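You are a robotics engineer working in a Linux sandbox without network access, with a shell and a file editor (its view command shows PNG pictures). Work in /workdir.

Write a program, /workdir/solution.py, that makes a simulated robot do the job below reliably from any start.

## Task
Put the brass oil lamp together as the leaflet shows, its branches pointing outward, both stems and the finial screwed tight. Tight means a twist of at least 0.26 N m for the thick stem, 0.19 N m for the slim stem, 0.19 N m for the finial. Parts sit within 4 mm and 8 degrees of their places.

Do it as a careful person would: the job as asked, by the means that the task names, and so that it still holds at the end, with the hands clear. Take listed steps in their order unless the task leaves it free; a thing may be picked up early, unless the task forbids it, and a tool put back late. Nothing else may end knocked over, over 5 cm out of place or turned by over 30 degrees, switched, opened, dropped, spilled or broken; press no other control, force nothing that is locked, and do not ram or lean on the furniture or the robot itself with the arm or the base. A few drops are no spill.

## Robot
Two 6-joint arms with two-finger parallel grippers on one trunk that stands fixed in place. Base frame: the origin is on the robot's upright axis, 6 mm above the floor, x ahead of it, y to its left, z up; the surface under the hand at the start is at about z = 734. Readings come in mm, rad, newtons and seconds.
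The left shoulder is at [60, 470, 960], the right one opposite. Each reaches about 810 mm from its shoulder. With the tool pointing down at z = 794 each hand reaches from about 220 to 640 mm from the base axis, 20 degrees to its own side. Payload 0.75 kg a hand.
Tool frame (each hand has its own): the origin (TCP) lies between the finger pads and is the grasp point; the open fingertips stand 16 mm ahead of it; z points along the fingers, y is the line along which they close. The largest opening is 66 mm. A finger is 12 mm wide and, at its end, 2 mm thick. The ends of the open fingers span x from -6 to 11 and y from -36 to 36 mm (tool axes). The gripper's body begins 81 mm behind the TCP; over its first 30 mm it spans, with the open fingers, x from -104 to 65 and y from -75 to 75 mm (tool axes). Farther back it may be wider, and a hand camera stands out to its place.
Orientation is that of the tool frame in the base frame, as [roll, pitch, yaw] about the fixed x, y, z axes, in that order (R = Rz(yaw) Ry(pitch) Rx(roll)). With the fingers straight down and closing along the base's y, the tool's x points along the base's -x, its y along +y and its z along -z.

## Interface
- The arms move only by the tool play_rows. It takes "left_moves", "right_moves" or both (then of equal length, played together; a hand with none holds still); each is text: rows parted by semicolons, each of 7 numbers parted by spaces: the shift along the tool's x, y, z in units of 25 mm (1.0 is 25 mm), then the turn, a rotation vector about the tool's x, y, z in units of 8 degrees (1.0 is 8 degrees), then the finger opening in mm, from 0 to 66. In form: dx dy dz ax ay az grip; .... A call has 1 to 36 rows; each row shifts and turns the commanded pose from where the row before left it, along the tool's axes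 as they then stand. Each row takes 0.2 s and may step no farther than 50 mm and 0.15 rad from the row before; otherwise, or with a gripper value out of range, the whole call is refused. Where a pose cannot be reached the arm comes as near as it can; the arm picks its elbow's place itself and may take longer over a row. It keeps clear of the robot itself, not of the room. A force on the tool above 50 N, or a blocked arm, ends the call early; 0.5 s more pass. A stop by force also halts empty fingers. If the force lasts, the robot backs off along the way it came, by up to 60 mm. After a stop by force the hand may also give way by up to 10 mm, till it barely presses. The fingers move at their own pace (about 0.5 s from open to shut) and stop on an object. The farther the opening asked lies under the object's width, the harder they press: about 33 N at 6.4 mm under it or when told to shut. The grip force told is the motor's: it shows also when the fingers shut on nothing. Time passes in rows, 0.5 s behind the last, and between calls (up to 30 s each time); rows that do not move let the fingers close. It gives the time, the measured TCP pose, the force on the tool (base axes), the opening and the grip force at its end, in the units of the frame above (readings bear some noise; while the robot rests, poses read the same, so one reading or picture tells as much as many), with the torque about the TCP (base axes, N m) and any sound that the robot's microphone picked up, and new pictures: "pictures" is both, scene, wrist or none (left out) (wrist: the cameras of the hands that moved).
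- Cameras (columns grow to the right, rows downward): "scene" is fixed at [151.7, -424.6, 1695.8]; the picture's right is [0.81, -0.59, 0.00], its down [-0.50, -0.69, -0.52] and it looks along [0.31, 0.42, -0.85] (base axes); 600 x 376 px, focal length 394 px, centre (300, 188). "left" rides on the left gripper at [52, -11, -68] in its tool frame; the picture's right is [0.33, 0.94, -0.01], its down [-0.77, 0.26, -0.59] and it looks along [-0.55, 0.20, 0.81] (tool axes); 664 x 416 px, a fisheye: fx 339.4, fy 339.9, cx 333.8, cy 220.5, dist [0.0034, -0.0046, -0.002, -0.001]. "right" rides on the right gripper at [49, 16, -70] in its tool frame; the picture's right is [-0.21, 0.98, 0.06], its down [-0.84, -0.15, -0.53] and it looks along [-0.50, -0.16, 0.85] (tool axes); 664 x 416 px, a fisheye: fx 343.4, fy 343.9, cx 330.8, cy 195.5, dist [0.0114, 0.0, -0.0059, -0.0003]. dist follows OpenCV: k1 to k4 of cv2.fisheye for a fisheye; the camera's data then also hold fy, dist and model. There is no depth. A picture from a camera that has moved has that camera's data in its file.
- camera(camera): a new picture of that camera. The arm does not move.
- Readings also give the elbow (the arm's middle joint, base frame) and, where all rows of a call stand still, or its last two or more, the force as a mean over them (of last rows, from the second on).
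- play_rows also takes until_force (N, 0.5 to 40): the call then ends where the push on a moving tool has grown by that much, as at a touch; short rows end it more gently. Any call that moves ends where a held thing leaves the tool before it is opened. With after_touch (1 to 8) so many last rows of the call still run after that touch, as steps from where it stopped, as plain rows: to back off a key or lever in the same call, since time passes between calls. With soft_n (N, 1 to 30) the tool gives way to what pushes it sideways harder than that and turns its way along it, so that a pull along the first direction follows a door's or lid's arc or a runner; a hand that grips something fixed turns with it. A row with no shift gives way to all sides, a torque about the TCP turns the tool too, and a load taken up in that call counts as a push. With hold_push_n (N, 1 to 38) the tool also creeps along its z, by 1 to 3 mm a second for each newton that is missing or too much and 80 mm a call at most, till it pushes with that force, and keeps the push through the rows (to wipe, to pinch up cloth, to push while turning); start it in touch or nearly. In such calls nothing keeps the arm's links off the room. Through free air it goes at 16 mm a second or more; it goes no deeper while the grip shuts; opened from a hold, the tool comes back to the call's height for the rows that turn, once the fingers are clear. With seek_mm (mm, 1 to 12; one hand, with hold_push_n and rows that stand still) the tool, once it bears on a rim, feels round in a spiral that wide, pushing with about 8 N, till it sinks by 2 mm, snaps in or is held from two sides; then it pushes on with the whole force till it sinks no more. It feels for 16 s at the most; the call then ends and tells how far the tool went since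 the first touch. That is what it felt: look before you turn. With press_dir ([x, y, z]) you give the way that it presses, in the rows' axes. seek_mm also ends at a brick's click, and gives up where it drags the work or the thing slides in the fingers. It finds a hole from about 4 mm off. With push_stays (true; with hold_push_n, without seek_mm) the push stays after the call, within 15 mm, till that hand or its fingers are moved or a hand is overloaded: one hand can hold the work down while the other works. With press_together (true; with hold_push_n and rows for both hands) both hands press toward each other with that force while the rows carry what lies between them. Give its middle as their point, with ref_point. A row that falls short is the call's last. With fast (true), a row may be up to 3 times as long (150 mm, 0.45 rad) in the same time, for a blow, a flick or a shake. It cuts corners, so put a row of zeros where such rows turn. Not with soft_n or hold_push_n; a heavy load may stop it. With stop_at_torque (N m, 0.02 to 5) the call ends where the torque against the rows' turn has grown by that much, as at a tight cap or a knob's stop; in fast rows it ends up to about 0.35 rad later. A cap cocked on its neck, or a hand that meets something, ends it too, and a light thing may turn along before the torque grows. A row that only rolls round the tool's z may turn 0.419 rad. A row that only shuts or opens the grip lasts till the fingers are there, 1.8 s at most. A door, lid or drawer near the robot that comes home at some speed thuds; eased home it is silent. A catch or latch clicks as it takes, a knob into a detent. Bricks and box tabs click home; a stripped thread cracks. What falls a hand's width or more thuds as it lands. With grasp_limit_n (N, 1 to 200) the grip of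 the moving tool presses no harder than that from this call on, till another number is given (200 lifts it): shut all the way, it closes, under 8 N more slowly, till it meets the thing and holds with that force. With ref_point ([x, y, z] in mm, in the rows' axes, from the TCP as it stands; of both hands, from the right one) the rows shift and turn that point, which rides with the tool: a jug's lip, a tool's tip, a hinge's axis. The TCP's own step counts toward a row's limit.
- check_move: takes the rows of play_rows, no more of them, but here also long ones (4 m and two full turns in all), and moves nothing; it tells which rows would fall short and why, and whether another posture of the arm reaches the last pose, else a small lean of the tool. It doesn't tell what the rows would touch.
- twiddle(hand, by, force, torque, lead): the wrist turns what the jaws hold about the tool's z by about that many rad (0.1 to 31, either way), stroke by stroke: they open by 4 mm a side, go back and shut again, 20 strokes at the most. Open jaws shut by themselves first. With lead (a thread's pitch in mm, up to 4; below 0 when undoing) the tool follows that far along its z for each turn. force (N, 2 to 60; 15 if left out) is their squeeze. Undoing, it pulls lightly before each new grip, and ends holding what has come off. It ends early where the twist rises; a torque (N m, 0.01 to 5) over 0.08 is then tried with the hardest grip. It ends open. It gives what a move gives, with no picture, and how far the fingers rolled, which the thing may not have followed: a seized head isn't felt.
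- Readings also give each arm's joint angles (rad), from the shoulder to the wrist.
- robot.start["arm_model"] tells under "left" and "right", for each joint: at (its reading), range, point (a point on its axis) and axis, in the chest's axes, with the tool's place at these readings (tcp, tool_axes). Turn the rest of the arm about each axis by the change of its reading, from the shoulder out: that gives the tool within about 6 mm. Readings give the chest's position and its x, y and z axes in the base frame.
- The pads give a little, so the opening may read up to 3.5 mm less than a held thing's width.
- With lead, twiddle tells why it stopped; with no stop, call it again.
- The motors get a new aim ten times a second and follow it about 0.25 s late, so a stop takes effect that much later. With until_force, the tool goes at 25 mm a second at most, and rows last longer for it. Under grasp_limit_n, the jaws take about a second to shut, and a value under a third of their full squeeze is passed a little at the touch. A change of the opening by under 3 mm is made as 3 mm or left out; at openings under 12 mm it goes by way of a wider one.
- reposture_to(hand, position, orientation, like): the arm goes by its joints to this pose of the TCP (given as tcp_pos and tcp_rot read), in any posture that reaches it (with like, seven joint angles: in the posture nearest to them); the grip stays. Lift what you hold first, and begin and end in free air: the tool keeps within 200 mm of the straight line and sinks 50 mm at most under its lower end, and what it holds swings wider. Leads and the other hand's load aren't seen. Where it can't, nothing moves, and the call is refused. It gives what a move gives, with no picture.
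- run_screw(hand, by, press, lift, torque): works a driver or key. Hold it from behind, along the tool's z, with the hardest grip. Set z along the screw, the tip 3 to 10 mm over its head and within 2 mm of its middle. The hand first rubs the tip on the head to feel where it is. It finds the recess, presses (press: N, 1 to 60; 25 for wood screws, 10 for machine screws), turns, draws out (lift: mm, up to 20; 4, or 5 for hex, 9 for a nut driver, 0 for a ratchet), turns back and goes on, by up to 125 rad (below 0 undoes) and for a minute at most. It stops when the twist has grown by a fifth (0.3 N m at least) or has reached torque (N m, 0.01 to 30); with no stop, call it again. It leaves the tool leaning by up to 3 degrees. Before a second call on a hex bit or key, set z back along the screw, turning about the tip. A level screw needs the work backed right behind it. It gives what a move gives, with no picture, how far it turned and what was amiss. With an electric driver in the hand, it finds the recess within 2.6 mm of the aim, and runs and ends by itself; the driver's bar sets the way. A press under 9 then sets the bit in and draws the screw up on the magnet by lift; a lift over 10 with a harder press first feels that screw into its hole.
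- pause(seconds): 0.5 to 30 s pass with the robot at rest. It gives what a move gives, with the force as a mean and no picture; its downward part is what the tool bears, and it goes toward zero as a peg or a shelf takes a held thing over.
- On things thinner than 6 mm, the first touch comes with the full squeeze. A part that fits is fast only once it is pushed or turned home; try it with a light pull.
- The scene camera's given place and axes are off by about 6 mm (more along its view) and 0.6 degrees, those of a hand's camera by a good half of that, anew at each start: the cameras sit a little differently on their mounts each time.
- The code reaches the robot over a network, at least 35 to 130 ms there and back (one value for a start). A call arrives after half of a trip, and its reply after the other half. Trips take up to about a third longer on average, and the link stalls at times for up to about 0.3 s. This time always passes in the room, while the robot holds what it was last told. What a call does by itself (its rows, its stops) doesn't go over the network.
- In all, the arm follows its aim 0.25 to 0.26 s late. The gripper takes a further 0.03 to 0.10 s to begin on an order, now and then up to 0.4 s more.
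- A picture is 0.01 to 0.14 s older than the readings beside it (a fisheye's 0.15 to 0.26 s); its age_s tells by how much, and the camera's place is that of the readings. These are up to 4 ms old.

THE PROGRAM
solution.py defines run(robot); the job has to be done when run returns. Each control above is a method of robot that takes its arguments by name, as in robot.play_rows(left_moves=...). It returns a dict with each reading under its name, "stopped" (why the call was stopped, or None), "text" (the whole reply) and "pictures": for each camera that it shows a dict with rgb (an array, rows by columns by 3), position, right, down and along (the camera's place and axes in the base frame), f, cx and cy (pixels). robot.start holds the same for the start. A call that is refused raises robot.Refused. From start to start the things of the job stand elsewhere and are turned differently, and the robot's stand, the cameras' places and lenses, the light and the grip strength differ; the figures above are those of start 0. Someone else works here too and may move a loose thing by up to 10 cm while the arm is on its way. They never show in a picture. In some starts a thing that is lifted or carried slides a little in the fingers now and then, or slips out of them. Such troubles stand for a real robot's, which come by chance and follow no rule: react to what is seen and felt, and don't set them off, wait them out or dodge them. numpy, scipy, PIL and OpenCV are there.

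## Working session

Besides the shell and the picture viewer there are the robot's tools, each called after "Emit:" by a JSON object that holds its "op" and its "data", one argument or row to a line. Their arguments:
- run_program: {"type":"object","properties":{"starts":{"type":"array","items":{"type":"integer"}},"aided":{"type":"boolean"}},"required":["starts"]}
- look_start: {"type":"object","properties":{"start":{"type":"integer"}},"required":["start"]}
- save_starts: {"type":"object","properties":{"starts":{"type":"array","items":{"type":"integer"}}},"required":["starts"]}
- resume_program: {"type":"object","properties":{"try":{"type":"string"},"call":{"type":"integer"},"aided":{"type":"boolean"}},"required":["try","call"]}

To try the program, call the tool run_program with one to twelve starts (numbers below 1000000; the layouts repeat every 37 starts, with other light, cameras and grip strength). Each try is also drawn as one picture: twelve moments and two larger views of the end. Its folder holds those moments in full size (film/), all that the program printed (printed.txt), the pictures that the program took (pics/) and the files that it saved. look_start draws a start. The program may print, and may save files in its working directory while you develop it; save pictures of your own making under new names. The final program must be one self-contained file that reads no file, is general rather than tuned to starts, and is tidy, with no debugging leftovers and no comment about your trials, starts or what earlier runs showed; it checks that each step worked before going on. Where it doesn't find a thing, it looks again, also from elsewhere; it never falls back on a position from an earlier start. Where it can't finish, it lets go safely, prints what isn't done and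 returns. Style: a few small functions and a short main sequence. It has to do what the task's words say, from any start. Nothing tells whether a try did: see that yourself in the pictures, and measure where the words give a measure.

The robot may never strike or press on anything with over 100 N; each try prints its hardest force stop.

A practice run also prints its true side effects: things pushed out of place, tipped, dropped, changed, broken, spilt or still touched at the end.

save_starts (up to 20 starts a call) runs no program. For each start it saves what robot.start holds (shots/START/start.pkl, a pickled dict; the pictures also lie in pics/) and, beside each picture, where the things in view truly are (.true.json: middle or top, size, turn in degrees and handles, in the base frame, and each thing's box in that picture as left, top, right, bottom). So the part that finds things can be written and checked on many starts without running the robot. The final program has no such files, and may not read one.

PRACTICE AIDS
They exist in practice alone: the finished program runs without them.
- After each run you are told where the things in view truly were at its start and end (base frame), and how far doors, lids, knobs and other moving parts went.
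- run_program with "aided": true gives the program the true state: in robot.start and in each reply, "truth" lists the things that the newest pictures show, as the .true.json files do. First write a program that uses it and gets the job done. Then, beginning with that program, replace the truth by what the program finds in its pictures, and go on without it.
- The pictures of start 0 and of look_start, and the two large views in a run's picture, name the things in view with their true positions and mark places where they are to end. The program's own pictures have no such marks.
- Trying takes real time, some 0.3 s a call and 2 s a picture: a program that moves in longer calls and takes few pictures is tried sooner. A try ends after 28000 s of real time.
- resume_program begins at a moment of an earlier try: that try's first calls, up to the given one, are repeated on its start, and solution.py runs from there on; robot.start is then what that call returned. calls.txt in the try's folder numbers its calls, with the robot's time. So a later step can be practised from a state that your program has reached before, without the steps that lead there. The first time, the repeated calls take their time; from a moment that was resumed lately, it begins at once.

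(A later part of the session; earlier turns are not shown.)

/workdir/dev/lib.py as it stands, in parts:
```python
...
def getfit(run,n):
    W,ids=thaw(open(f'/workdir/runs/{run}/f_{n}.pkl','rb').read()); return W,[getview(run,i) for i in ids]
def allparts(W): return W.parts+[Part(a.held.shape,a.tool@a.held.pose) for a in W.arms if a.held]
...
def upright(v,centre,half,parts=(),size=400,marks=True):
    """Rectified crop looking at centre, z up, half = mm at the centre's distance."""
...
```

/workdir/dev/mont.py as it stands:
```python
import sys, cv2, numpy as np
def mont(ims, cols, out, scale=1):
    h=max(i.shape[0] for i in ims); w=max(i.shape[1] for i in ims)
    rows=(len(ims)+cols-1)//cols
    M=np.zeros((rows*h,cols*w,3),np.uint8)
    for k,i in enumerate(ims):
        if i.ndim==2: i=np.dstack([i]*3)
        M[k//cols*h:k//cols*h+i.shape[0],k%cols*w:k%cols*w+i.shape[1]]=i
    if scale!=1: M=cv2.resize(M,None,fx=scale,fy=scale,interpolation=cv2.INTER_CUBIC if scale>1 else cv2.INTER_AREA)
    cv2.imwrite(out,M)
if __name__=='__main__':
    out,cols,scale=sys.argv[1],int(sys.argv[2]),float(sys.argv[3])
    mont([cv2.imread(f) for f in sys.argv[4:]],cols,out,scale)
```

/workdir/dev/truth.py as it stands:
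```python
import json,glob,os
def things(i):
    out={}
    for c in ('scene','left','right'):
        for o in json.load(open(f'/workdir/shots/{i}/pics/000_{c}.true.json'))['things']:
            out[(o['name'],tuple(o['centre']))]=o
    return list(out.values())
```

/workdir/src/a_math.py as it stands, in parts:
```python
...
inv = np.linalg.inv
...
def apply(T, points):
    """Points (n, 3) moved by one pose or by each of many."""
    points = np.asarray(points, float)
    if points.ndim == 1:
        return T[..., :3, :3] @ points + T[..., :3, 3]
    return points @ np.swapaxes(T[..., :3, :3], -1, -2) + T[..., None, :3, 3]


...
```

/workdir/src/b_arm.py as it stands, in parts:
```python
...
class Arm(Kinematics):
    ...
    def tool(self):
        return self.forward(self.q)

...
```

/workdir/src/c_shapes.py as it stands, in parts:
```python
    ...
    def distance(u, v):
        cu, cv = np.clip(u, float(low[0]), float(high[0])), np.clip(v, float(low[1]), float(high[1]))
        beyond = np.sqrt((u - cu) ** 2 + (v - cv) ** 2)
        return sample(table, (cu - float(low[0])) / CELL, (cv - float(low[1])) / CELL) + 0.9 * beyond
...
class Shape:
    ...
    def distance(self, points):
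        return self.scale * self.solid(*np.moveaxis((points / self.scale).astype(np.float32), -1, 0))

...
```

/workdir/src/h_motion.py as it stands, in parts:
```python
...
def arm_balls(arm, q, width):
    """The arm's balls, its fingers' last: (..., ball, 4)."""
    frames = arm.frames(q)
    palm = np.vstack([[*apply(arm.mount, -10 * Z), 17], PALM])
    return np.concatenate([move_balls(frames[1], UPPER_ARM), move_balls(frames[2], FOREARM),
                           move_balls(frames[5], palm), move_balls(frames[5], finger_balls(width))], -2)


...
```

```bash
cd /workdir && cat src/d_view.py src/f_find.py dev/harness.py dev/build.py dev/ckpt.py
```

```text
# ---------------------------------------------------------------- pictures

ROUGH_HEIGHT = 740
GAMMA = 2.2


def camera_pose(picture):
    return frame(picture['position'], picture['along'], picture['down'])


class Lens:
    """A hand camera's fisheye, and the colours that it gives to the table and the boards."""

    def __init__(self, picture):
        self.focal = np.array([picture['f'], picture['fy']])
        self.centre = np.array([picture['cx'], picture['cy']]) - 0.5
        self.distortion = np.r_[picture['dist'][::-1], 1]
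        self.size = np.array(picture['rgb'].shape[1::-1])
        self.table_red = self.wood_red = self.dull = self.white = None

    def project(self, points):
        off = np.hypot(points[..., 0], points[..., 1]) + 1e-9
        angle = np.minimum(np.arctan2(off, points[..., 2]), 1.5)
        bent = angle * np.polyval(self.distortion, angle ** 2)
        return points[..., :2] * (bent / off)[..., None] * self.focal + self.centre

    def rays(self, pixels):
        flat = (pixels - self.centre) / self.focal
        angle = bent = norm(flat)[..., None]
        for _ in range(4):
            angle = bent / np.polyval(self.distortion, angle ** 2)
        return np.concatenate([unit(flat) * np.sin(angle), np.cos(angle)], -1)

    def opening(self, mount, width):
        """The mask of what the camera sees past its own fingers."""
        mask = np.zeros(self.size[::-1], np.uint8)
        cv2.circle(mask, tuple(self.centre.astype(int).tolist()), int(self.focal[0] * 1.0), 1, -1)
        for ends in finger_pieces(width):
            rings = self.project(apply(inv(mount), np.linspace(*ends, 7))).astype(np.int32)
            for k in range(6):
                cv2.fillConvexPoly(mask, cv2.convexHull(rings[k:k + 2].reshape(-1, 2)), 0)
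        return cv2.erode(mask, np.ones((11, 11), np.uint8), borderValue=0)

    def learn_colours(self, views):
        seen = []
        for view in views:
            pixels = view.project(grid(np.arange(340, 680, 6), np.arange(-540, 540, 6), [ROUGH_HEIGHT]))
            seen.append(at(view.hues(), pixels)[at(view.open, pixels) > 0])
        seen = np.vstack(seen)
        seen = seen[seen[:, 1] < 0.5]
        wooden = seen[:, 0] > np.percentile(seen[:, 0], [10, 90]).mean()
        table, wood = np.median(seen[~wooden], 0), np.median(seen[wooden], 0)
        self.table_red, self.wood_red = np.interp([0.28, 0.55], [0, 1], [table[0], wood[0]])
        self.dull = max(table[1], wood[1])
        self.white = np.percentile([view.rgb[..., 1].max() for view in views], 60)


def at(image, pixels):
    return sample(image, pixels[..., 0], pixels[..., 1])


class View:
    """A hand camera's picture with the arm's state when it was taken."""

    def __init__(self, arm, picture):
        self.arm, self.lens, self.q, self.width = arm, arm.lens, arm.q, arm.width
        self.told_mount = inv(arm.told) @ camera_pose(picture)
        self.rgb = (cv2.GaussianBlur(picture['rgb'] ** np.float32(GAMMA), (0, 0), 0.7) ** (1 / GAMMA)).round().astype(np.uint8)
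        self.place()

    def place(self):
        mount = self.told_mount @ from_twist(self.arm.errors[6:12])
        self.tool = self.arm.forward(self.q)
        self.pose = self.tool @ mount
        self.eye = self.pose[:3, 3]
        self.open = self.lens.opening(mount, self.width)

    def project(self, points):
        return self.lens.project(apply(inv(self.pose), points))

    def share(self, part):
        """How much of a part is in sight."""
        return at(self.open, self.project(apply(part.pose, part.shape.skin[:40]))).mean()

    def cover(self, mask, corners):
        if (apply(inv(self.pose), corners)[:, 2] > 10).all():
            cv2.fillConvexPoly(mask, cv2.convexHull(self.project(corners).round().astype(np.int32)), 0)

    def hues(self):
        r, g, b = cv2.split(self.rgb.astype(np.float32))
        return np.dstack([(r - g) / (r + g + 8), (g - b) / (g + 4)])

    def classify(self, unscreened=1):
        """Marks pixels as brass (1), something else (-1) or hidden (0), and traces the brass and the table."""
        r, g, b = cv2.split(self.rgb.astype(np.float32))
        red, yellow = cv2.split(self.hues())
        limit = np.minimum(8 + (self.lens.dull + 0.1) * g, np.where(red > 0.02, 48, 255))
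        glare = (g > 0.91 * max(self.lens.white, g.max())) & (red > self.lens.table_red / 2)
        brass = cv2.medianBlur(((g - b > limit) | glare).astype(np.uint8), 3)
        plain = (g > 40) | (g > 18) & (yellow < self.lens.dull + 0.12)
        table = cv2.medianBlur(((red < self.lens.table_red) & plain).astype(np.uint8), 5) * (1 - brass)
        self.marks = (self.open * np.where(brass, 1, -1.0 * plain * unscreened)).astype(np.float32)
        self.table, self.wood = self.open * table, self.open * (red > self.lens.wood_red) * (1 - brass)
        self.brass = brass
        self.brass_rim = self.outline(brass, np.where(glare, 100, g - b - self.lens.dull * g), self.marks < 0)
        self.table_rim = self.outline(table, g ** GAMMA - 0.55 * r ** GAMMA, self.wood)

    def outline(self, mask, feature, outside):
        """Rays (camera frame) to where a feature drops at a mask's rim, and the outward directions there."""
        rims = [c[:, 0] for c in cv2.findContours(mask, cv2.RETR_LIST, cv2.CHAIN_APPROX_NONE)[0] if len(c) > 24]
        pixels = np.vstack(rims + [np.zeros((0, 2))])
        down, right = np.gradient(cv2.GaussianBlur(mask.astype(np.float32), (0, 0), 2))
        normals = -unit(np.stack([at(right, pixels), at(down, pixels)], 1))
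        steps = np.arange(-3, 3.6, 0.5)
        profile = at(feature.astype(np.float32), pixels[:, None] + steps[:, None] * normals[:, None])
        drop = profile[:, :-2] - profile[:, 2:]
        drop = np.maximum(drop - 0.5 * drop.max(1, keepdims=True), 0)
        pixels = pixels + (drop @ steps[1:-1] / (drop.sum(1) + 1e-9))[:, None] * normals
        sure = (at(self.open, pixels - 2 * normals) > 0) & (at(outside.astype(np.uint8), pixels + 3 * normals) > 0)
        rays = self.lens.rays(pixels[sure])
        return rays, unit(self.lens.rays((pixels + normals)[sure]) - rays)
# ---------------------------------------------------------------- finding parts

VOXEL = 4.0
ANYWHERE = np.repeat([8, 0.2], 3)


def rim_near(part, views, most):
    """Rays of the views' brass outlines that pass near a part: view number, eye, direction, outward direction."""
    found = []
    for k, view in enumerate(views):
        rays, outward = view.brass_rim
        middle, axes = apply(inv(view.pose), part.middle), view.pose[:3, :3].T
        near = np.flatnonzero((norm(np.cross(rays, middle)) < part.shape.radius + 10) & (rays @ middle > 0))
        near = near[::int(len(near) * max(1, norm(middle) / 200) / most) + 1]
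        found.append((np.full(len(near), k), np.tile(view.eye, (len(near), 1)), rays[near] @ axes, outward[near] @ axes))
    return [np.concatenate(column) for column in zip(*found)]


def rim_misses(part, rim, blur):
    """For each ray of a rim: view number, outward direction, the part's point by it, their distance and a weight."""
    owner, eyes, rays, outward = rim
    axes = part.pose[:3, :3]
    gaps, where = part.shape.overhang(apply(inv(part.pose), eyes), rays @ axes, outward @ axes, 2 * blur)
    weights = (np.maximum(1 - (gaps / (3 * blur)) ** 2, 0) / (3 * blur)) ** 2
    return np.c_[owner, outward, apply(part.pose, where), gaps, weights]


def levers(pivot, misses):
    outward = misses[:, 1:4] @ pivot[:3, :3]
    return np.c_[outward, np.cross(apply(inv(pivot), misses[:, 4:7]), outward)]


def settle(bodies, views, blurs=(3, 2.4, 1.8, 1.3, 1, 0.7, 0.5, 0.5), most=150):
    """Moves bodies onto their outlines in the views. A body is (parts, pivot, likely move in the pivot's axes)."""
    rims = {part: rim_near(part, views, most) for parts, *_ in bodies for part in parts}
    first = np.array([pivot for _, pivot, _ in bodies])
    pivots, prior = first, np.concatenate([spread for *_, spread in bodies]) ** -2.0
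    for blur in blurs:
        misses = [np.vstack([rim_misses(part, rims[part], blur) for part in parts]) for parts, *_ in bodies]
        slopes, misses = block_diag(*map(levers, pivots, misses)), np.vstack(misses)
        slopes = np.c_[levers(pivots[0], misses), slopes]
        matrix, vector = np.diag(prior), -prior * to_twist(inv(first) @ pivots).ravel()
        for own in (misses[:, 0] == k for k in range(len(views))):
            piece, pull = loosen(slopes[own], *misses[own, 7:].T)
            matrix, vector = matrix + piece[6:, 6:], vector + pull[6:]
        moves = pivots @ from_twist(np.linalg.solve(matrix, vector).reshape(-1, 6)) @ inv(pivots)
        pivots = moves @ pivots
        for (parts, *_), move in zip(bodies, moves):
            for part in parts:
                part.pose = move @ part.pose


def likeness(part, views, others=()):
    """Near 1 where the views show brass all over a part's silhouette and none just around it, other parts aside."""
    shape, counts = part.shape, []
    points = apply(part.pose, shape.skin[:240] + shape.normals[:240] * np.resize([-1, 3.5], (240, 1)))
    for view in views:
        rays, marks = unit(points - view.eye), at(view.marks, view.project(points))
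        for other in set(others) - {part}:
            marks[other.passing(view.eye, rays) < 1.5] = 0
        gaps, nearness = part.passing(view.eye, rays), min(1, 200 / norm(view.eye - part.middle)) ** 2
        counts.append([nearness * np.sum(zone & mark) for zone in (gaps < -0.7, gaps > 1.5) for mark in (marks < -0.5, marks > 0.5)])
    spilt, covered, clear, crowded = np.transpose(counts)
    share = np.average(np.minimum(spilt / (spilt + covered + 1), 0.3), weights=spilt + covered + 1e-6)
    return clear.sum() / (clear.sum() + crowded.sum() + 1) * covered.sum() / (covered.sum() + 2) - 4 * share


def showing(part, views, most=8):
    """The views that show the most of a part."""
    worth = [view.share(part) ** 2 / norm(view.eye - part.middle) for view in views]
    return [views[k] for k in np.argsort(worth)[::-1][:most]]


def refit(part, views, others=(), **options):
    """Moves a part onto its outline in the views, and tells how well it then agrees with them."""
    views = showing(part, views)
    settle([([part], part.pose @ shift(part.shape.middle), ANYWHERE)], views, **options)
    return likeness(part, views, others)


def carve(views, low, high):
    """The points in a box that the views show as brass: x, y, z and how well the views agree."""
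    points = grid(*(np.arange(a, b, VOXEL, np.float32) for a, b in zip(low, high)))
    votes = np.zeros((len(points), 2), np.int8)
    for view in views:
        near = np.flatnonzero((votes[:, 1] < 4) & (norm(points - view.eye) < 480))
        marks = at(view.marks, view.project(points[near]))
        votes[near] += np.stack([marks > 0, marks < -0.9], 1)
    return np.c_[points, 0.7 ** votes[:, 1]][(votes[:, 0] > 1 + 2 * votes[:, 1]) & (votes[:, 1] < 4)]


@functools.cache
def probes(shape, usual):
    """A shape's attitudes, and for each its lowest point, 40 points in it and 24 around it as seen from above."""
    angles = np.vstack([grid(circle(max(1, round(24 * np.sin(tilt)))), [tilt], circle(24)[:-(-24 // shape.symmetry)])
                        for tilt in np.radians(shape.tilts if usual else range(0, 91 if shape.name == 'hub' else 181, 15))])
    inner, outer = spread_out(shape.body[:400], 40), shape.skin[:100] + 7 * shape.normals[:100]
    turns = turn(2, angles[:, 0]) @ turn(1, angles[:, 1]) @ turn(2, angles[:, 2]) @ shift(-inner[0])
    points = []
    for T in turns:
        ring = outer[np.argsort(-shape.graze(outer, np.tile(T[2, :3], (100, 1)))[0])[:24]]
        points.append(apply(T, np.vstack([inner, ring, shape.skin[(shape.skin @ T[2, :3]).argmin()]])))
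    return turns, np.array(points)[:, -1], np.array(points)[:, :-1]


def guesses(world, shape, usual, hull, left, count):
    """The poses in which a shape best fills the carved hull around its unexplained points."""
    low = hull[:, :3].min(0) - 32 * VOXEL
    cells = lambda points: np.round((points[..., :3] - low) / VOXEL).astype(int)
    solid, fresh = np.zeros((2, *cells(hull.max(0) + 32 * VOXEL)), np.float32)
    solid[tuple(cells(hull).T)], fresh[tuple(cells(left).T)] = hull[:, 3], left[:, 3]
    near = ndimage.maximum_filter(solid, 3).ravel() > 0
    soft = ndimage.gaussian_filter(solid + fresh, 0.5).ravel() / 2
    shadow = np.repeat(np.sqrt(fresh.max(2)), fresh.shape[2])
    turns, lowest, points = probes(shape, usual)
    strides = np.array(solid.strides) // solid.itemsize
    offsets, found = np.round(points / VOXEL).astype(int) @ strides, []
    for anchors in np.array_split(left[:, :3], len(left) * len(turns) // 200000 + 1):
        index = cells(anchors) @ strides
        a, t = np.nonzero(sum(near[index[:, None] + offsets[:, k]].view(np.int8) for k in range(1, 8)) > 4)
        scores = soft[index[a, None] + offsets[t, :40]].mean(1) - shadow[index[a, None] + offsets[t, 40:]].mean(1)
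        best = np.argsort(-scores)[:2000]
        afloat = np.abs(world.ground_distance(anchors[a[best]] + lowest[t[best]]))
        found.append((scores[best] - 0.015 * afloat, shift(anchors[a[best]]) @ turns[t[best]]))
    scores, poses = (np.concatenate(column) for column in zip(*found))
    poses = poses[np.argsort(-scores - 0.1 * (poses[:, 2, 2] > 0.99))[:20000]]
    ends = shape.middle + 50 * np.array([Z, -Z, X * (shape.symmetry < ROUND)])
    for _ in range(count):
        if len(poses):
            yield Part(shape, poses[0])
            poses = poses[norm(apply(poses, ends) - apply(poses[0], ends)).max(1) > 20]


def unexplained(points, part):
    """Leaves out the points in, under and over a part."""
    return points[part.passing(points[:, :3], Z) >= 5]


def recognise(world, views, low, high):
    """Adds the missing parts that lie in a box to the world, and keeps the brass that is left over as hints."""
    hull = carve(views, [*low, world.height + 2], [*high, world.height + 115])
    hull = left = hull[(world.ground_distance(hull[:, :3]) > 0) & (on_map(world.foreign, hull) > 0)]
    for part in world.parts:
        left = unexplained(left, part)
    for usual, enough in (True, 0.65), (False, 0.45):
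        for shape in world.missing():
            tried = list(guesses(world, shape, usual, hull, left, 8 if usual else 16)) if len(left) else []
            scores = [refit(part, views, blurs=(4, 3.5, 3, 2.4, 1.8, 1.3, 1), most=50) + world.has_room(part) for part in tried]
            tried = [tried[k] for k in np.argsort(scores)[-2:]]
            scores = [refit(part, views, world.parts) * world.has_room(part) for part in tried]
            if tried: len(views) < 20 and debug(f'   {shape.name:13s}', np.array(scores), tried[np.argmax(scores)], len(left))  # DEV
            if max(scores, default=0) > enough:
                world.parts.append(tried[np.argmax(scores)])
                left = unexplained(left, world.parts[-1])
    outside = ((world.hints[:, :2] < low) | (world.hints[:, :2] > high)).any(1)
    world.hints = np.vstack([world.hints[outside], left[:, :3]])
import time,traceback
np.set_printoptions(precision=2, suppress=True, linewidth=190)
class Spy:
    def __init__(s, robot): s.r=robot; s.start=s.last=robot.start; s.Refused=robot.Refused; s.truth=robot.start.get('truth',[]); s.n=CALL0; s.k=0
    def __getattr__(s, name):
        def call(**k):
            s.n+=1; r=getattr(s.r,name)(**k)
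            if 'left_tcp_pos' in r: s.last=r
            if r['stopped'] or 'sound' in r['text']: print('  >>',s.n,name,' | '.join(l for l in r['text'].split('\n') if not l.startswith(('left_','right_','chest','left joints','right joints','clock')))[:250])
            if r.get('pictures'): s.truth=r.get('truth')
            return r
        return call
def debug(*a): print(spy.n,*a)
def keep_view(world,view):
    spy.k+=1; view.id=f'{spy.n}' if len(world.parts) else f's{spy.k}'
    open(f'v_{view.id}.pkl','wb').write(freeze((world,{k:view.__dict__[k] for k in ('arm','lens','q','width','told_mount','rgb','id')},spy.truth)))
def keep_fit(world,views): open(f'f_{spy.n}.pkl','wb').write(freeze((world,[v.id for v in views])))
class Halt(Exception): pass
def checkpoint(world,name):
    open(f'c_{spy.n}.pkl','wb').write(freeze(world)); print(f'== {spy.n} {name} t={spy.last["clock"]:.0f} real={time.time()-T0:.0f}')
    if len(world.lamp)>=UNTIL: raise Halt
troubles=0
def on_trouble(world):
    global troubles
    troubles+=1; open(f't_{spy.n}.pkl','wb').write(freeze(world)); print('   at',spy.n,[f.name for f in traceback.extract_tb(sys.exc_info()[2])][1:])
    if troubles>=TROUBLES: raise Halt
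def show(*names):
    for o in spy.truth or []:
        if any(n in o['name'] for n in names): print('   ',o['name'],o['centre'],o['yaw'],o['tilt'])
import sys
_run=run
def run(robot):
    global spy,T0
    spy=Spy(robot); T0=time.time()
    try:
        if not STATE: return _run(spy)
        world=thaw(base64.b64decode(STATE))
        if 'main' in globals(): return main(world)
        for name in LEAFLET[len(world.lamp):]: add_to_lamp(world,name)
        for arm in world.arms: park(world,arm)
    except Halt: pass
    except Exception: print(' > '.join(f'{f.name}:{f.lineno}' for f in traceback.extract_tb(sys.exc_info()[2])),traceback.format_exc()[-330:])
    finally: print('END',spy.n,spy.last['clock'],round(time.time()-T0))
"""build.py [final] [try=NNN_startK call=N] [until=n] [troubles=n] [main=file]"""
import sys,glob,base64
o=dict(a.split('=') if '=' in a else (a,1) for a in sys.argv[1:])
s='\n\n'.join(open(f).read() for f in sorted(glob.glob('/workdir/src/*.py')))
if 'final' in o: s=''.join(l for l in s.splitlines(True) if not l.rstrip().endswith('# DEV'))
else:
    st=base64.b64encode(open(f"/workdir/runs/{o['try']}/c_{o['call']}.pkl",'rb').read()) if 'try' in o else None
    s+=f"\nSTATE={st!r}\nCALL0={o.get('call',0)}\nUNTIL={o.get('until',99)}\nTROUBLES={o.get('troubles',99)}\n"+open('/workdir/dev/ckpt.py').read()+open('/workdir/dev/harness.py').read()
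    if 'main' in o: s+=open(o['main']).read()
compile(s,'s','exec'); open('/workdir/solution.py','w').write(s); print(len(s.splitlines()),'lines')
import pickle,io,zlib,base64
_shapes={}
class _P(pickle.Pickler):
    def persistent_id(s,o):
        if isinstance(o,type) and globals().get(o.__name__) is o and o.__name__ in ('World','Arm','Lens','Part','View','Grasp','Seat'): return o.__name__
        if isinstance(o,Shape): return (o.name,float(o.scale))
        if type(o).__name__ in ('Spy','Stub','Fake'): return 'spy'
class _U(pickle.Unpickler):
    def persistent_load(s,p):
        if isinstance(p,str): return globals().get(p)
        if p not in _shapes: _shapes[p]=Shape(*p)
        return _shapes[p]
def freeze(o):
    f=io.BytesIO(); _P(f).dump(o); return zlib.compress(f.getvalue(),1)
def thaw(b): return _U(io.BytesIO(zlib.decompress(b))).load()
```

```bash
cd /workdir && cut -c1-220 runs/027_start0/printed.txt | head -120; ls runs/027_start0 | head -100 | tr '\n' ' '; cat dev/lib.py
```

```text
== 842 branch t=1384 real=0
852    creep -0.1,-0.1,5.6 0.1,-0.2,-0.4
853   seize left <slim stem [378.6  86.4 923.8] tilt 0.5> width 26.3 26.0 tool z [ 0.    0.01 -1.  ] at [-0.  0. 58.]
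863   turned 0.88 0.7118012068051289
870   confirm <branch [ 589.2 -303.2  754.9] tilt 90.2> 0.88 0.79
874   confirm <branch [ 589.1 -303.   755. ] tilt 90.6> 0.9 0.89
882    creep 0.3,-0.2,4.6 -3.1,-0.5,-2.6
883   seize right <branch [ 589.1 -303.   755. ] tilt 90.6> width 12.6 11.5 tool z [-0.    0.05 -1.  ] at [ 65.  11. -10.]
892   confirm <branch [ 441.4 -120.2  866.3] tilt 57.5> 0.92 0.94
895   confirm <branch [ 441.4 -120.5  866.6] tilt 57.8> 0.94 0.95
903    creep -3.4,1.0,2.3 -0.4,-0.3,-0.4
904   seize left <branch [ 441.4 -120.5  866.6] tilt 57.8> width 7.9 7.7 tool z [ 0.8  -0.27 -0.53] at [18.  0. 24.]
919   in hand [ 1.1  -0.03 -1.73 -0.01 -0.15 -0.03] off [ 1.01 -0.84 55.36 -0.    0.15] like 0.91 lamp [380.76  88.37 733.69]
922    creep -0.0,-0.1,4.7 0.6,0.4,1.6
924   sunk [-0.46 -0.82 17.16]
928   in hand [-0.08 -0.01 -0.13 -0.    0.   -0.  ] off [ 1.45 -0.9  17.08 -0.01  0.01] like 0.86 lamp [380.85  88.37 733.58]
935   in hand [-0.04 -0.38 -0.    0.    0.    0.  ] off [ 1.98 -0.63 14.8  -0.    0.01] like 0.94 lamp [380.72  87.99 733.9 ]
945   in hand [ 0.57  0.46 -0.16  0.   -0.   -0.  ] off [ 1.77  1.27 44.37  0.01 -0.01] like 0.83 lamp [380.44  87.99 734.18]
952    creep -0.1,2.0,2.5 -0.1,-0.1,0.6
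956   sunk [-1.76 -1.91 17.  ]
960   in hand [ 0.02  0.21  0.15 -0.   -0.01  0.01] off [ 2.4  -1.51 16.83  0.01  0.01] like 0.91 lamp [380.25  87.59 734.15]
966   in hand [-0.   -0.2   0.17  0.   -0.01  0.01] off [ 3.17 -1.67 15.12  0.02  0.02] like 0.88 lamp [380.28  87.71 734.14]
976   in hand [-0.15  0.06 -0.43  0.01 -0.   -0.01] off [ 2.69 -1.53 44.74  0.01 -0.  ] like 0.84 lamp [380.64  88.27 733.96]
983    creep -0.3,0.9,3.5 -0.2,-0.2,2.0
985   sunk [-1.82 -1.81 20.79]
989   in hand [-0.06 -0.16  0.22 -0.01 -0.    0.01] off [ 1.97 -1.32 20.48  0.01 -0.01] like 0.95 lamp [380.25  88.71 733.95]
1000   in hand [ 0.11  0.02 -0.12 -0.    0.   -0.01] off [ 2.13  1.63 46.21  0.01 -0.01] like 0.93 lamp [380.33  91.26 733.43]
1007    creep -0.2,-1.3,4.0 0.2,-2.4,2.5
1009   sunk [-0.24 -2.48 25.16]
1013   in hand [ 0.09 -0.09 -0.3  -0.   -0.01 -0.  ] off [ 1.09 -1.02 25.57  0.02 -0.01] like 0.91 lamp [380.    90.41 733.07]
1023   in hand [-0.24 -0.04  0.35 -0.    0.    0.  ] off [-0.07  6.49 44.7  -0.01 -0.01] like 0.94 lamp [379.64  91.55 733.89]
1029    creep -0.1,0.7,2.1 0.4,0.1,1.2
1031   sunk [ 1.28 -1.18 24.34]
1035   in hand [-0.28 -0.3   0.99 -0.    0.02  0.01] off [ 1.79  4.36 22.6   0.01 -0.02] like 0.90 lamp [379.48  91.62 734.38]
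branch: the branch does not go onto its seat; trying again
   at 1036 ['mount', 'insert']
== 1036 branch t=1682 real=391
branch: no branch is to be seen; trying again
   at 1329 ['mount', 'fetch', 'search']
END 1329 2282.0 1070
c_1036.pkl c_842.pkl calls.txt f_1000.pkl f_1013.pkl f_1023.pkl f_1035.pkl f_919.pkl f_928.pkl f_935.pkl f_945.pkl f_960.pkl f_966.pkl f_976.pkl f_989.pkl film film.png pics printed.txt solution.py t_1036.pkl t_1329.pkl v_1000.pkl v_1011.pkl v_1013.pkl v_1018.pkl v_1021.pkl v_1023.pkl v_1033.pkl v_1035.pkl v_1042.pkl v_1045.pkl v_1048.pkl v_1051.pkl v_1054.pkl v_1057.pkl v_1060.pkl v_1063.pkl v_1066.pkl v_1069.pkl v_1072.pkl v_1075.pkl v_1079.pkl v_1082.pkl v_1085.pkl v_1088.pkl v_1091.pkl v_1094.pkl v_1098.pkl v_1101.pkl v_1104.pkl v_1107.pkl v_1110.pkl v_1113.pkl v_1116.pkl v_1119.pkl v_1122.pkl v_1125.pkl v_1128.pkl v_1131.pkl v_1136.pkl v_1139.pkl v_1142.pkl v_1146.pkl v_1149.pkl v_1152.pkl v_1156.pkl v_1159.pkl v_1162.pkl v_1165.pkl v_1168.pkl v_1171.pkl v_1175.pkl v_1178.pkl v_1182.pkl v_1186.pkl v_1191.pkl v_1195.pkl v_1199.pkl v_1202.pkl v_1205.pkl v_1209.pkl v_1212.pkl v_1215.pkl v_1219.pkl v_1222.pkl v_1225.pkl v_1228.pkl v_1231.pkl v_1234.pkl v_1237.pkl v_1241.pkl v_1244.pkl v_1247.pkl v_1250.pkl v_1253.pkl v_1257.pkl v_1260.pkl v_1263.pkl v_1266.pkl import glob,pickle,sys,time,json
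sys.path.insert(0,'/workdir/dev')
for _f in sorted(glob.glob('/workdir/src/*.py')): exec(compile(open(_f).read(),_f,'exec'))
exec(open('/workdir/dev/ckpt.py').read())
def debug(*a): print(*a)
from mont import mont
from truth import things
np.set_printoptions(precision=2, suppress=True, linewidth=170)
def start(i): return pickle.load(open(f'/workdir/shots/{i}/start.pkl','rb'))
class Stub:
    def __init__(s,st): s.start=st
def load(run,i):
    arms={h:Arm(h,Stub(start(i))) for h in('left','right')}; V=[]
    for v in pickle.load(open(f'/workdir/runs/{run:03d}_start{i}/views.pkl','rb')):
        a=arms[v['h']]; a.read(v['last']); V.append(View(a,v['c'])); V[-1].raw=v
    return arms,V
def overlay(v):
    im=v.rgb[...,::-1].copy(); im[v.open==0]=im[v.open==0]//2+np.uint8([60,0,30]); im[(v.marks==0)&(v.open>0)]=(120,0,0)
    for u in v.lens.project(v.edge).round().astype(int): im[u[1],u[0]]=(255,255,0)
    return im
def overlay(v):
    im=v.rgb[...,::-1].copy(); im[v.open==0]=im[v.open==0]//2+np.uint8([60,0,30]); im[(v.marks==0)&(v.open>0)]=(120,0,0)
    for u in v.lens.project(v.brass_rim[0]).round().astype(int): im[u[1],u[0]]=(255,255,0)
    for u in v.lens.project(v.table_rim[0]).round().astype(int): im[u[1],u[0]]=(255,0,255)
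    return im
def prep(run,i):
    arms,V=load(run,i); A=[arms['left'],arms['right']]
    for a in A: a.lens.learn_colours([v for v in V if v.arm is a])
    for v in V: v.classify()
    bench,share=calibrate(A,V)
    for v in V: v.place(); v.classify()
    return A,V,bench,share
def cached(run,i):
    import os
    f=f'/workdir/tmp/cal_{run}_{i}.pkl'
    if not os.path.exists(f):
        A,V,bench,share=prep(run,i); pickle.dump(([a.errors for a in A],bench),open(f,'wb')); return A,V,bench
    E,bench=pickle.load(open(f,'rb')); arms,V=load(run,i); A=[arms['left'],arms['right']]
    for a,e in zip(A,E): a.lens.learn_colours([v for v in V if v.arm is a]); a.set_errors(e)
    for v in V: v.place(); v.classify()
    return A,V,bench
def alltruth(V):
    T={}
    for v in V:
        for o in v.raw['truth']: T[(o['name'],tuple(np.round(np.array(o['centre'])/6)))]=o
    return list(T.values())
def draw(im,v,part,cam=None,col=(0,0,255),S=1,o=(0,0)):
    cam=inv(part.pose)@(v.pose if cam is None else cam); sh=part.shape; r=unit(sh.skin-cam[:3,3])
    g=sh.graze(np.tile(cam[:3,3],(len(r),1)),r)[0]
    for u in v.lens.project(apply(inv(cam),sh.skin[g>-.12])): cv2.circle(im,tuple(((u-o+.5)*S-.5).round().astype(int).tolist()),int(S>2.5),col,-1)
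def crop(v,part,cam=None,size=300,others=()):
    cam=v.pose if cam is None else cam
    u=v.lens.project(apply(inv(cam)@part.pose,part.shape.skin)); c=(u.max(0)+u.min(0))/2; r=np.ptp(u,axis=0).max()/2+10; S=size/(2*r); o=c-r
    im=np.ascontiguousarray(v.rgb[...,::-1]); im[v.open==0]=im[v.open==0]//2+np.uint8([40,0,20])
    im=cv2.warpAffine(im,np.array([[S,0,(.5-o[0])*S-.5],[0,S,(.5-o[1])*S-.5]]),(size,size),flags=cv2.INTER_CUBIC)
    for u in v.lens.project(v.brass_rim[0]): cv2.circle(im,tuple(((u-o+.5)*S-.5).round().astype(int).tolist()),0,(255,255,0),-1)
    for p in (part,*others): draw(im,v,p,cam,S=S,o=o)
    return im
def more(A,run,i=0,idx=None):
    arms={a.name:a for a in A}; V=[]
    for v in pickle.load(open(f'/workdir/runs/{run:03d}_start{i}/views.pkl','rb')):
        a=arms[v['h']]; a.read(v['last']); V.append(View(a,v['c'])); V[-1].raw=v; V[-1].classify()
    return V
def log5(A):
    arms={a.name:a for a in A}; V=[]
    for n,k,r,_ in pickle.load(open('/workdir/runs/005_start0/log.pkl','rb')):
        if n!='camera': last=r
        elif k['camera'] in arms:
            a=arms[k['camera']]; a.read(last); V.append(View(a,r['pictures'][a.name])); V[-1].classify()
    return V
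def envelope(data,size=480):
    sh=data[0][0].shape; R=np.hypot(*sh.skin[:,:2].T).max()/sh.scale+4; Hh=sh.skin[:,2].max()/sh.scale+4; S=size/max(R,Hh+4)
    im=np.zeros((int((Hh+4)*S)+1,int(R*S)+1),np.float32)
    for part,views,cams in data:
        _,e,r,o=rim_near(part,views,cams,900); L=inv(part.pose); e=apply(L,e); r=r@L[:3,:3].T; o=o@L[:3,:3].T
        g,w=part.shape.graze(e,r); ok=(np.abs(g)<4)&(dot(part.shape.gradient(w),o)>0.3)
        P=(w[ok,None]+np.linspace(-3,3,13)[:,None]*r[ok,None]).reshape(-1,3)/part.shape.scale
        u,v=(np.hypot(P[:,0],P[:,1])*S).astype(int),((Hh-P[:,2])*S).astype(int); k=(u<im.shape[1])&(v>=0)&(v<im.shape[0]); np.add.at(im,(v[k],u[k]),1)
    im=np.dstack([np.clip(np.sqrt(im/np.percentile(im[im>0],98))*255,0,255).astype(np.uint8)]*3)
    for k in range(0,100,5):
        if k*S<im.shape[1]: im[:,int(k*S),0]=255 if k%10==0 else 130
        if k<Hh: im[int((Hh-k)*S),:,0]=255 if k%10==0 else 130
    vv,uu=np.indices(im.shape[:2]); d=sh.distance(sh.scale*np.dstack([uu/S,uu*0,Hh-vv/S])); im[np.abs(d)<.6/S]=(0,0,255)
    return im

def world_of(i):
    A,V,bench=cached(20 if i in (0,1,4,5,9,12) else 21,i)
    for a in A: a.q=PARK; a.relax()
    W=World(A,bench,V)
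    for v in V: W.screen(v)
    return W,V
def getview(run,n,W=None):
    w,d,truth=thaw(open(f'/workdir/runs/{run}/v_{n}.pkl','rb').read()); v=View.__new__(View); v.__dict__.update(d); v.place(); w.screen(v); v.world,v.truth=w,truth; return v
def getfit(run,n):
    W,ids=thaw(open(f'/workdir/runs/{run}/f_{n}.pkl','rb').read()); return W,[getview(run,i) for i in ids]
def allparts(W): return W.parts+[Part(a.held.shape,a.tool@a.held.pose) for a in W.arms if a.held]
def ids(run,kind): return sorted(int(f.split('_')[-1][:-4]) for f in glob.glob(f'/workdir/runs/{run}/{kind}_[0-9]*.pkl'))
def upright(v,centre,half,parts=(),size=400,marks=True):
    """Rectified crop looking at centre, z up, half = mm at the centre's distance."""
    C=frame(v.eye,centre-v.eye,-Z+.01*X); f=size/2*norm(centre-v.eye)/half
    vv,uu=np.indices((size,size)); P=apply(C,np.dstack([uu-size/2,vv-size/2,uu*0+f]).reshape(-1,3)); u=v.project(P)
    im=np.ascontiguousarray(at(v.rgb,u).reshape(size,size,3)[...,::-1]); h=(at(v.open,u)==0).reshape(size,size); im[h]=im[h]//2+np.uint8([40,0,20])
    def dots(P,col):
        p=apply(inv(C),P); p=p[p[:,2]>0]; p=(p[:,:2]/p[:,2:]*f+size/2).round().astype(int); p=p[((p>=0)&(p<size)).all(1)]; im[p[:,1],p[:,0]]=col
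    if marks: dots(apply(v.pose,v.brass_rim[0]*100),(255,255,0))
    for p in parts:
        S=apply(p.pose,p.shape.skin); dots(S[p.passing(v.eye,unit(S-v.eye))>-.15],(0,0,255))
    return im
```

```bash
cd /workdir && cat dev/mont.py; cat > dev/sf.py <<'E'
"""sf.py run half n1 n2 ... : montage of fits"""
from lib import *
run=sys.argv[1]; half=float(sys.argv[2]); ims=[]
for n in sys.argv[3:]:
    W,V=getfit(run,n); P=allparts(W)
    c=apply(P[-1].pose,np.array([0,0,0.]))
    for v in V:
        im=upright(v,c,half,P,380); cv2.putText(im,f'{n}:{v.id} {v.arm.name}',(4,14),0,.45,(255,255,255)); ims.append(im)
while len(ims)%4: ims.append(ims[0]*0)
cv2.imwrite('/workdir/tmp/sf.png',np.vstack([np.hstack(ims[i:i+4]) for i in range(0,len(ims),4)]))
E
cd dev && python3 sf.py 027_start0 55 919 928 935 966 945
```

```text
import sys, cv2, numpy as np
def mont(ims, cols, out, scale=1):
    h=max(i.shape[0] for i in ims); w=max(i.shape[1] for i in ims)
    rows=(len(ims)+cols-1)//cols
    M=np.zeros((rows*h,cols*w,3),np.uint8)
    for k,i in enumerate(ims):
        if i.ndim==2: i=np.dstack([i]*3)
        M[k//cols*h:k//cols*h+i.shape[0],k%cols*w:k%cols*w+i.shape[1]]=i
    if scale!=1: M=cv2.resize(M,None,fx=scale,fy=scale,interpolation=cv2.INTER_CUBIC if scale>1 else cv2.INTER_AREA)
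    cv2.imwrite(out,M)
if __name__=='__main__':
    out,cols,scale=sys.argv[1],int(sys.argv[2]),float(sys.argv[3])
    mont([cv2.imread(f) for f in sys.argv[4:]],cols,out,scale)
```

View /workdir/tmp/sf.png

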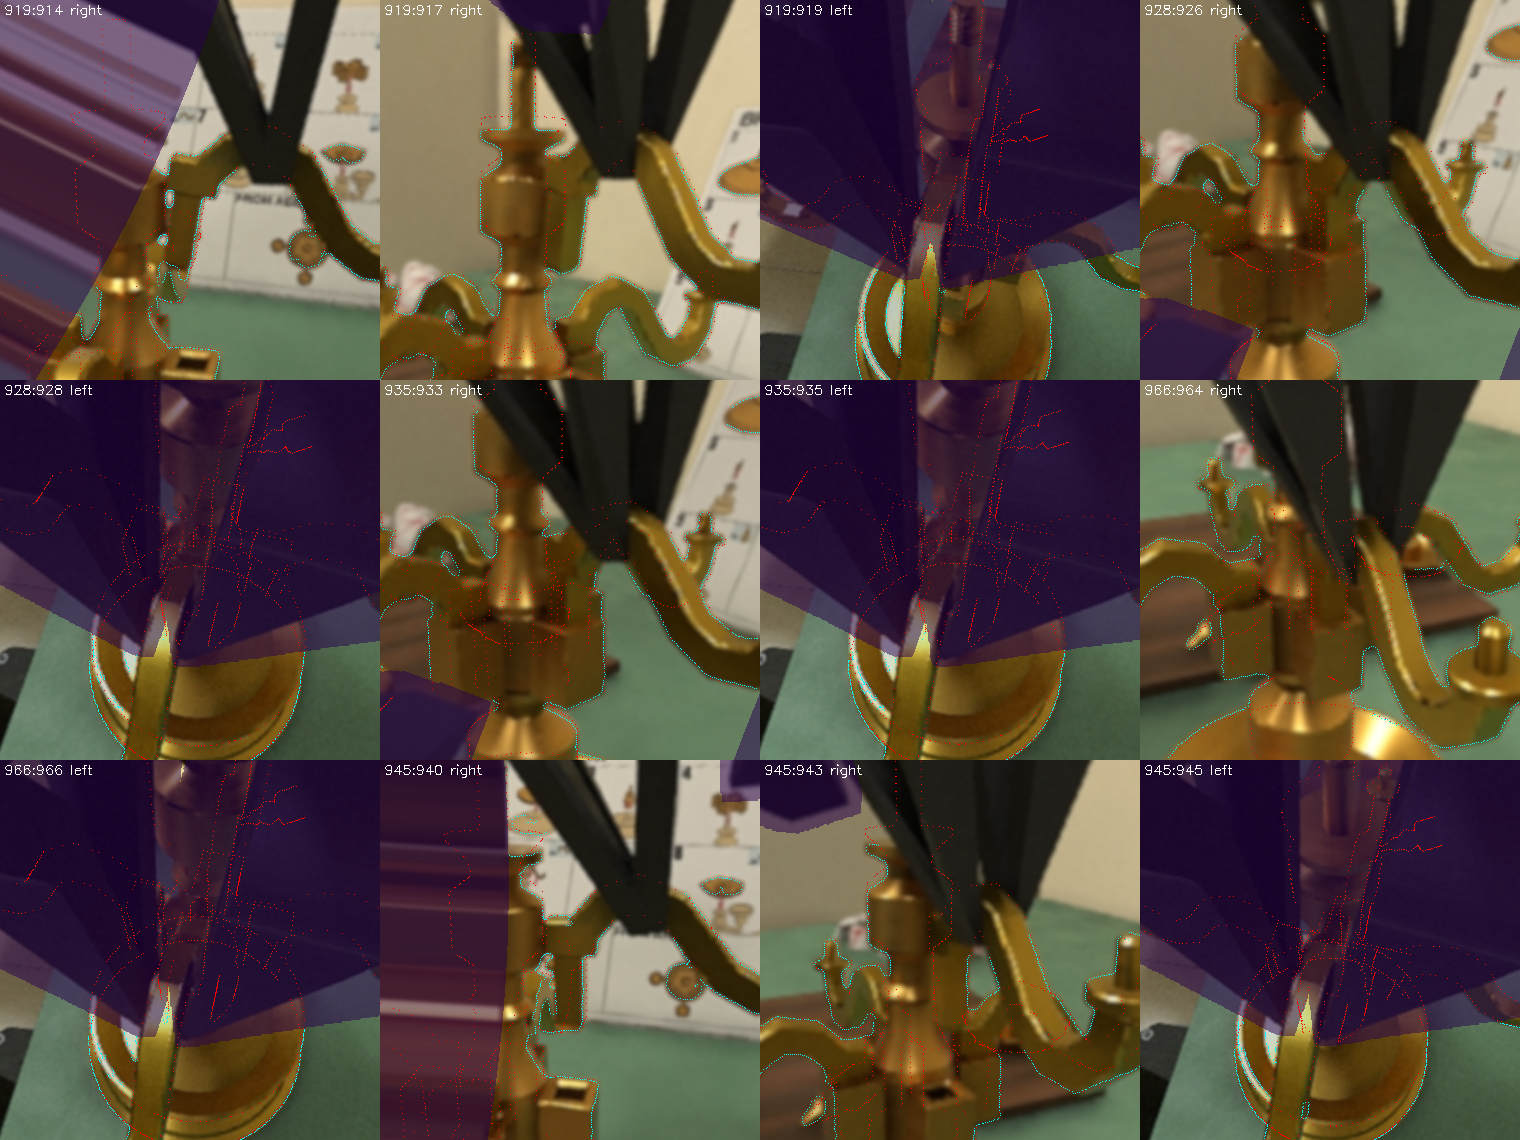

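```bash
cd /workdir/dev && cat > /tmp/t.py <<'E'
from lib import *
for n in 919,928,935,960,966,989,1013,1035:
    W,V=getfit('027_start0',n); a=W.arms[0]
    b=arm_balls(a,a.q,a.width); st=W.lamp[4]
    g=st.distance(b[:,:3])-b[:,3]; k=g.argmin()
    print(n,g.min().round(1),apply(inv(a.tool),b[k,:3]),apply(inv(st.pose),b[k,:3]),b[k,3],'flange in tool',apply(inv(a.tool)@st.pose,np.array([0,0,72.5*W.scale])),'top',apply(inv(a.tool)@st.pose,np.array([0,0,97*W.scale])),a.tool[:3,2])
print([ (o['name'],o['centre']) for o in V[0].truth])
print(W.lamp)
E
python3 /tmp/t.py 2>&1 || (cp /tmp/t.py t.py; python3 t.py)
```

```text
Traceback (most recent call last):
  File "/tmp/t.py", line 1, in <module>
    from lib import *
ModuleNotFoundError: No module named 'lib'
919 18.2 [-4.5   9.25 -4.  ] [ 23.01 -29.87  78.07] 5.3 flange in tool [-41.18   0.38  -2.75] top [-40.68   0.47 -28.46] [ 0.   -0.02 -1.  ]
928 0.8 [-13.    18.95 -46.  ] [  3.08 -25.3   82.25] 13.0 flange in tool [-32.33   1.45 -43.19] top [-28.1    1.79 -68.55] [-0.01 -0.16 -0.99]
935 -0.0 [-13.    18.95 -46.  ] [  3.1  -25.36  79.74] 13.0 flange in tool [-32.03   1.51 -45.63] top [-27.82   1.78 -70.99] [-0.01 -0.16 -0.99]
960 -0.9 [-13.    18.95 -46.  ] [  1.72 -24.27  80.52] 13.0 flange in tool [-30.5    1.53 -44.66] top [-25.98   1.59 -69.97] [ 0.   -0.17 -0.98]
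966 -0.8 [-13.    18.95 -46.  ] [  1.86 -24.96  78.75] 13.0 flange in tool [-30.77   1.13 -46.44] top [-26.29   1.15 -71.76] [ 0.   -0.17 -0.99]
989 -0.3 [-13.    18.95 -46.  ] [  0.05 -23.28  83.64] 13.0 flange in tool [-29.27   1.15 -41.79] top [-24.03   1.34 -66.96] [-0.01 -0.2  -0.98]
1013 1.6 [-10.    16.95 -34.  ] [  6.97 -24.69  77.27] 11.0 flange in tool [-31.22   2.8  -36.99] top [-26.15   2.67 -62.19] [-0.01 -0.2  -0.98]
1035 0.2 [-10.    16.95 -34.  ] [  9.27 -22.52  76.08] 11.0 flange in tool [-30.95   5.2  -38.02] top [-26.03   5.05 -63.25] [ 0.01 -0.19 -0.98]
[('lamp foot', [373.0, 92.0, 766.0]), ('drip dish', [373.0, 92.0, 780.0]), ('lamp hub', [373.0, 92.0, 859.0]), ('spouted oil dish', [569.0, 333.0, 757.0]), ('lamp branch', [313.0, 94.0, 869.0]), ('oil cup', [353.0, -228.0, 763.0]), ('lamp branch', [434.0, 91.0, 869.0]), ('oil cup', [444.0, -209.0, 763.0]), ('lamp branch', [375.0, 153.0, 869.0]), ('oil cup', [519.0, -143.0, 763.0]), ('lamp branch', [377.0, 32.0, 894.0]), ('oil cup', [584.0, -181.0, 763.0]), ('thick stem', [373.0, 92.0, 835.0]), ('slim stem', [373.0, 92.0, 922.0]), ('finial', [397.0, 276.0, 758.0]), ('branch board', [492.0, -248.0, 755.0])]
[<foot [379.3  91.5 766.4] tilt 0.4>, <drip dish [379.2  91.4 779.5] tilt 0.4>, <thick stem [378.8  91.2 834.9] tilt 0.4>, <hub [380.4  93.1 859.3] tilt 0.5>, <slim stem [378.2  90.9 924.5] tilt 0.4>, <branch [318.9  92.9 871.1] tilt 2.1>, <branch [382.1 151.9 871.6] tilt 2.0>, <branch [439.9  89.4 871.4] tilt 1.9>]
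```

```bash
cd /workdir && ls runs/027_start0/pics | head -50 | tr '\n' ' '; grep -n "^9[12][0-9]" runs/027_start0/calls.txt | cut -c1-200
```

```text
1003_right.json 1003_right.png 1005_left.json 1005_left.png 1010_right.json 1010_right.png 1013_right.json 1013_right.png 1015_left.json 1015_left.png 1028_right.json 1028_right.png 1030_left.json 1030_left.png 1034_right.json 1034_right.png 1036_left.json 1036_left.png 1041_right.json 1041_right.png 1044_right.json 1044_right.png 1046_left.json 1046_left.png 1057_right.json 1057_right.png 1059_left.json 1059_left.png 1065_right.json 1065_right.png 1069_right.json 1069_right.png 1071_left.json 1071_left.png 1082_right.json 1082_right.png 1084_left.json 1084_left.png 1089_right.json 1089_right.png 1092_right.json 1092_right.png 1094_left.json 1094_left.png 1104_right.json 1104_right.png 1106_left.json 1106_left.png 1113_right.json 1113_right.png 910:910 1515.8 s play_rows
911:911 1523.8 s play_rows
912:912 1527.9 s play_rows
913:913 1529.0 s pause
914:914 1529.1 s camera
915:915 1537.0 s play_rows
916:916 1538.1 s pause
917:917 1538.1 s camera
918:918 1539.2 s pause
919:919 1539.3 s camera
920:920 1541.4 s play_rows
921:921 1542.2 s play_rows
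922:922 1543.0 s play_rows
923:923 1543.7 s play_rows
924:924 1544.7 s play_rows
925:925 1545.8 s pause
926:926 1545.8 s camera
927:927 1546.9 s pause
928:928 1547.0 s camera
929:929 1547.9 s play_rows
```

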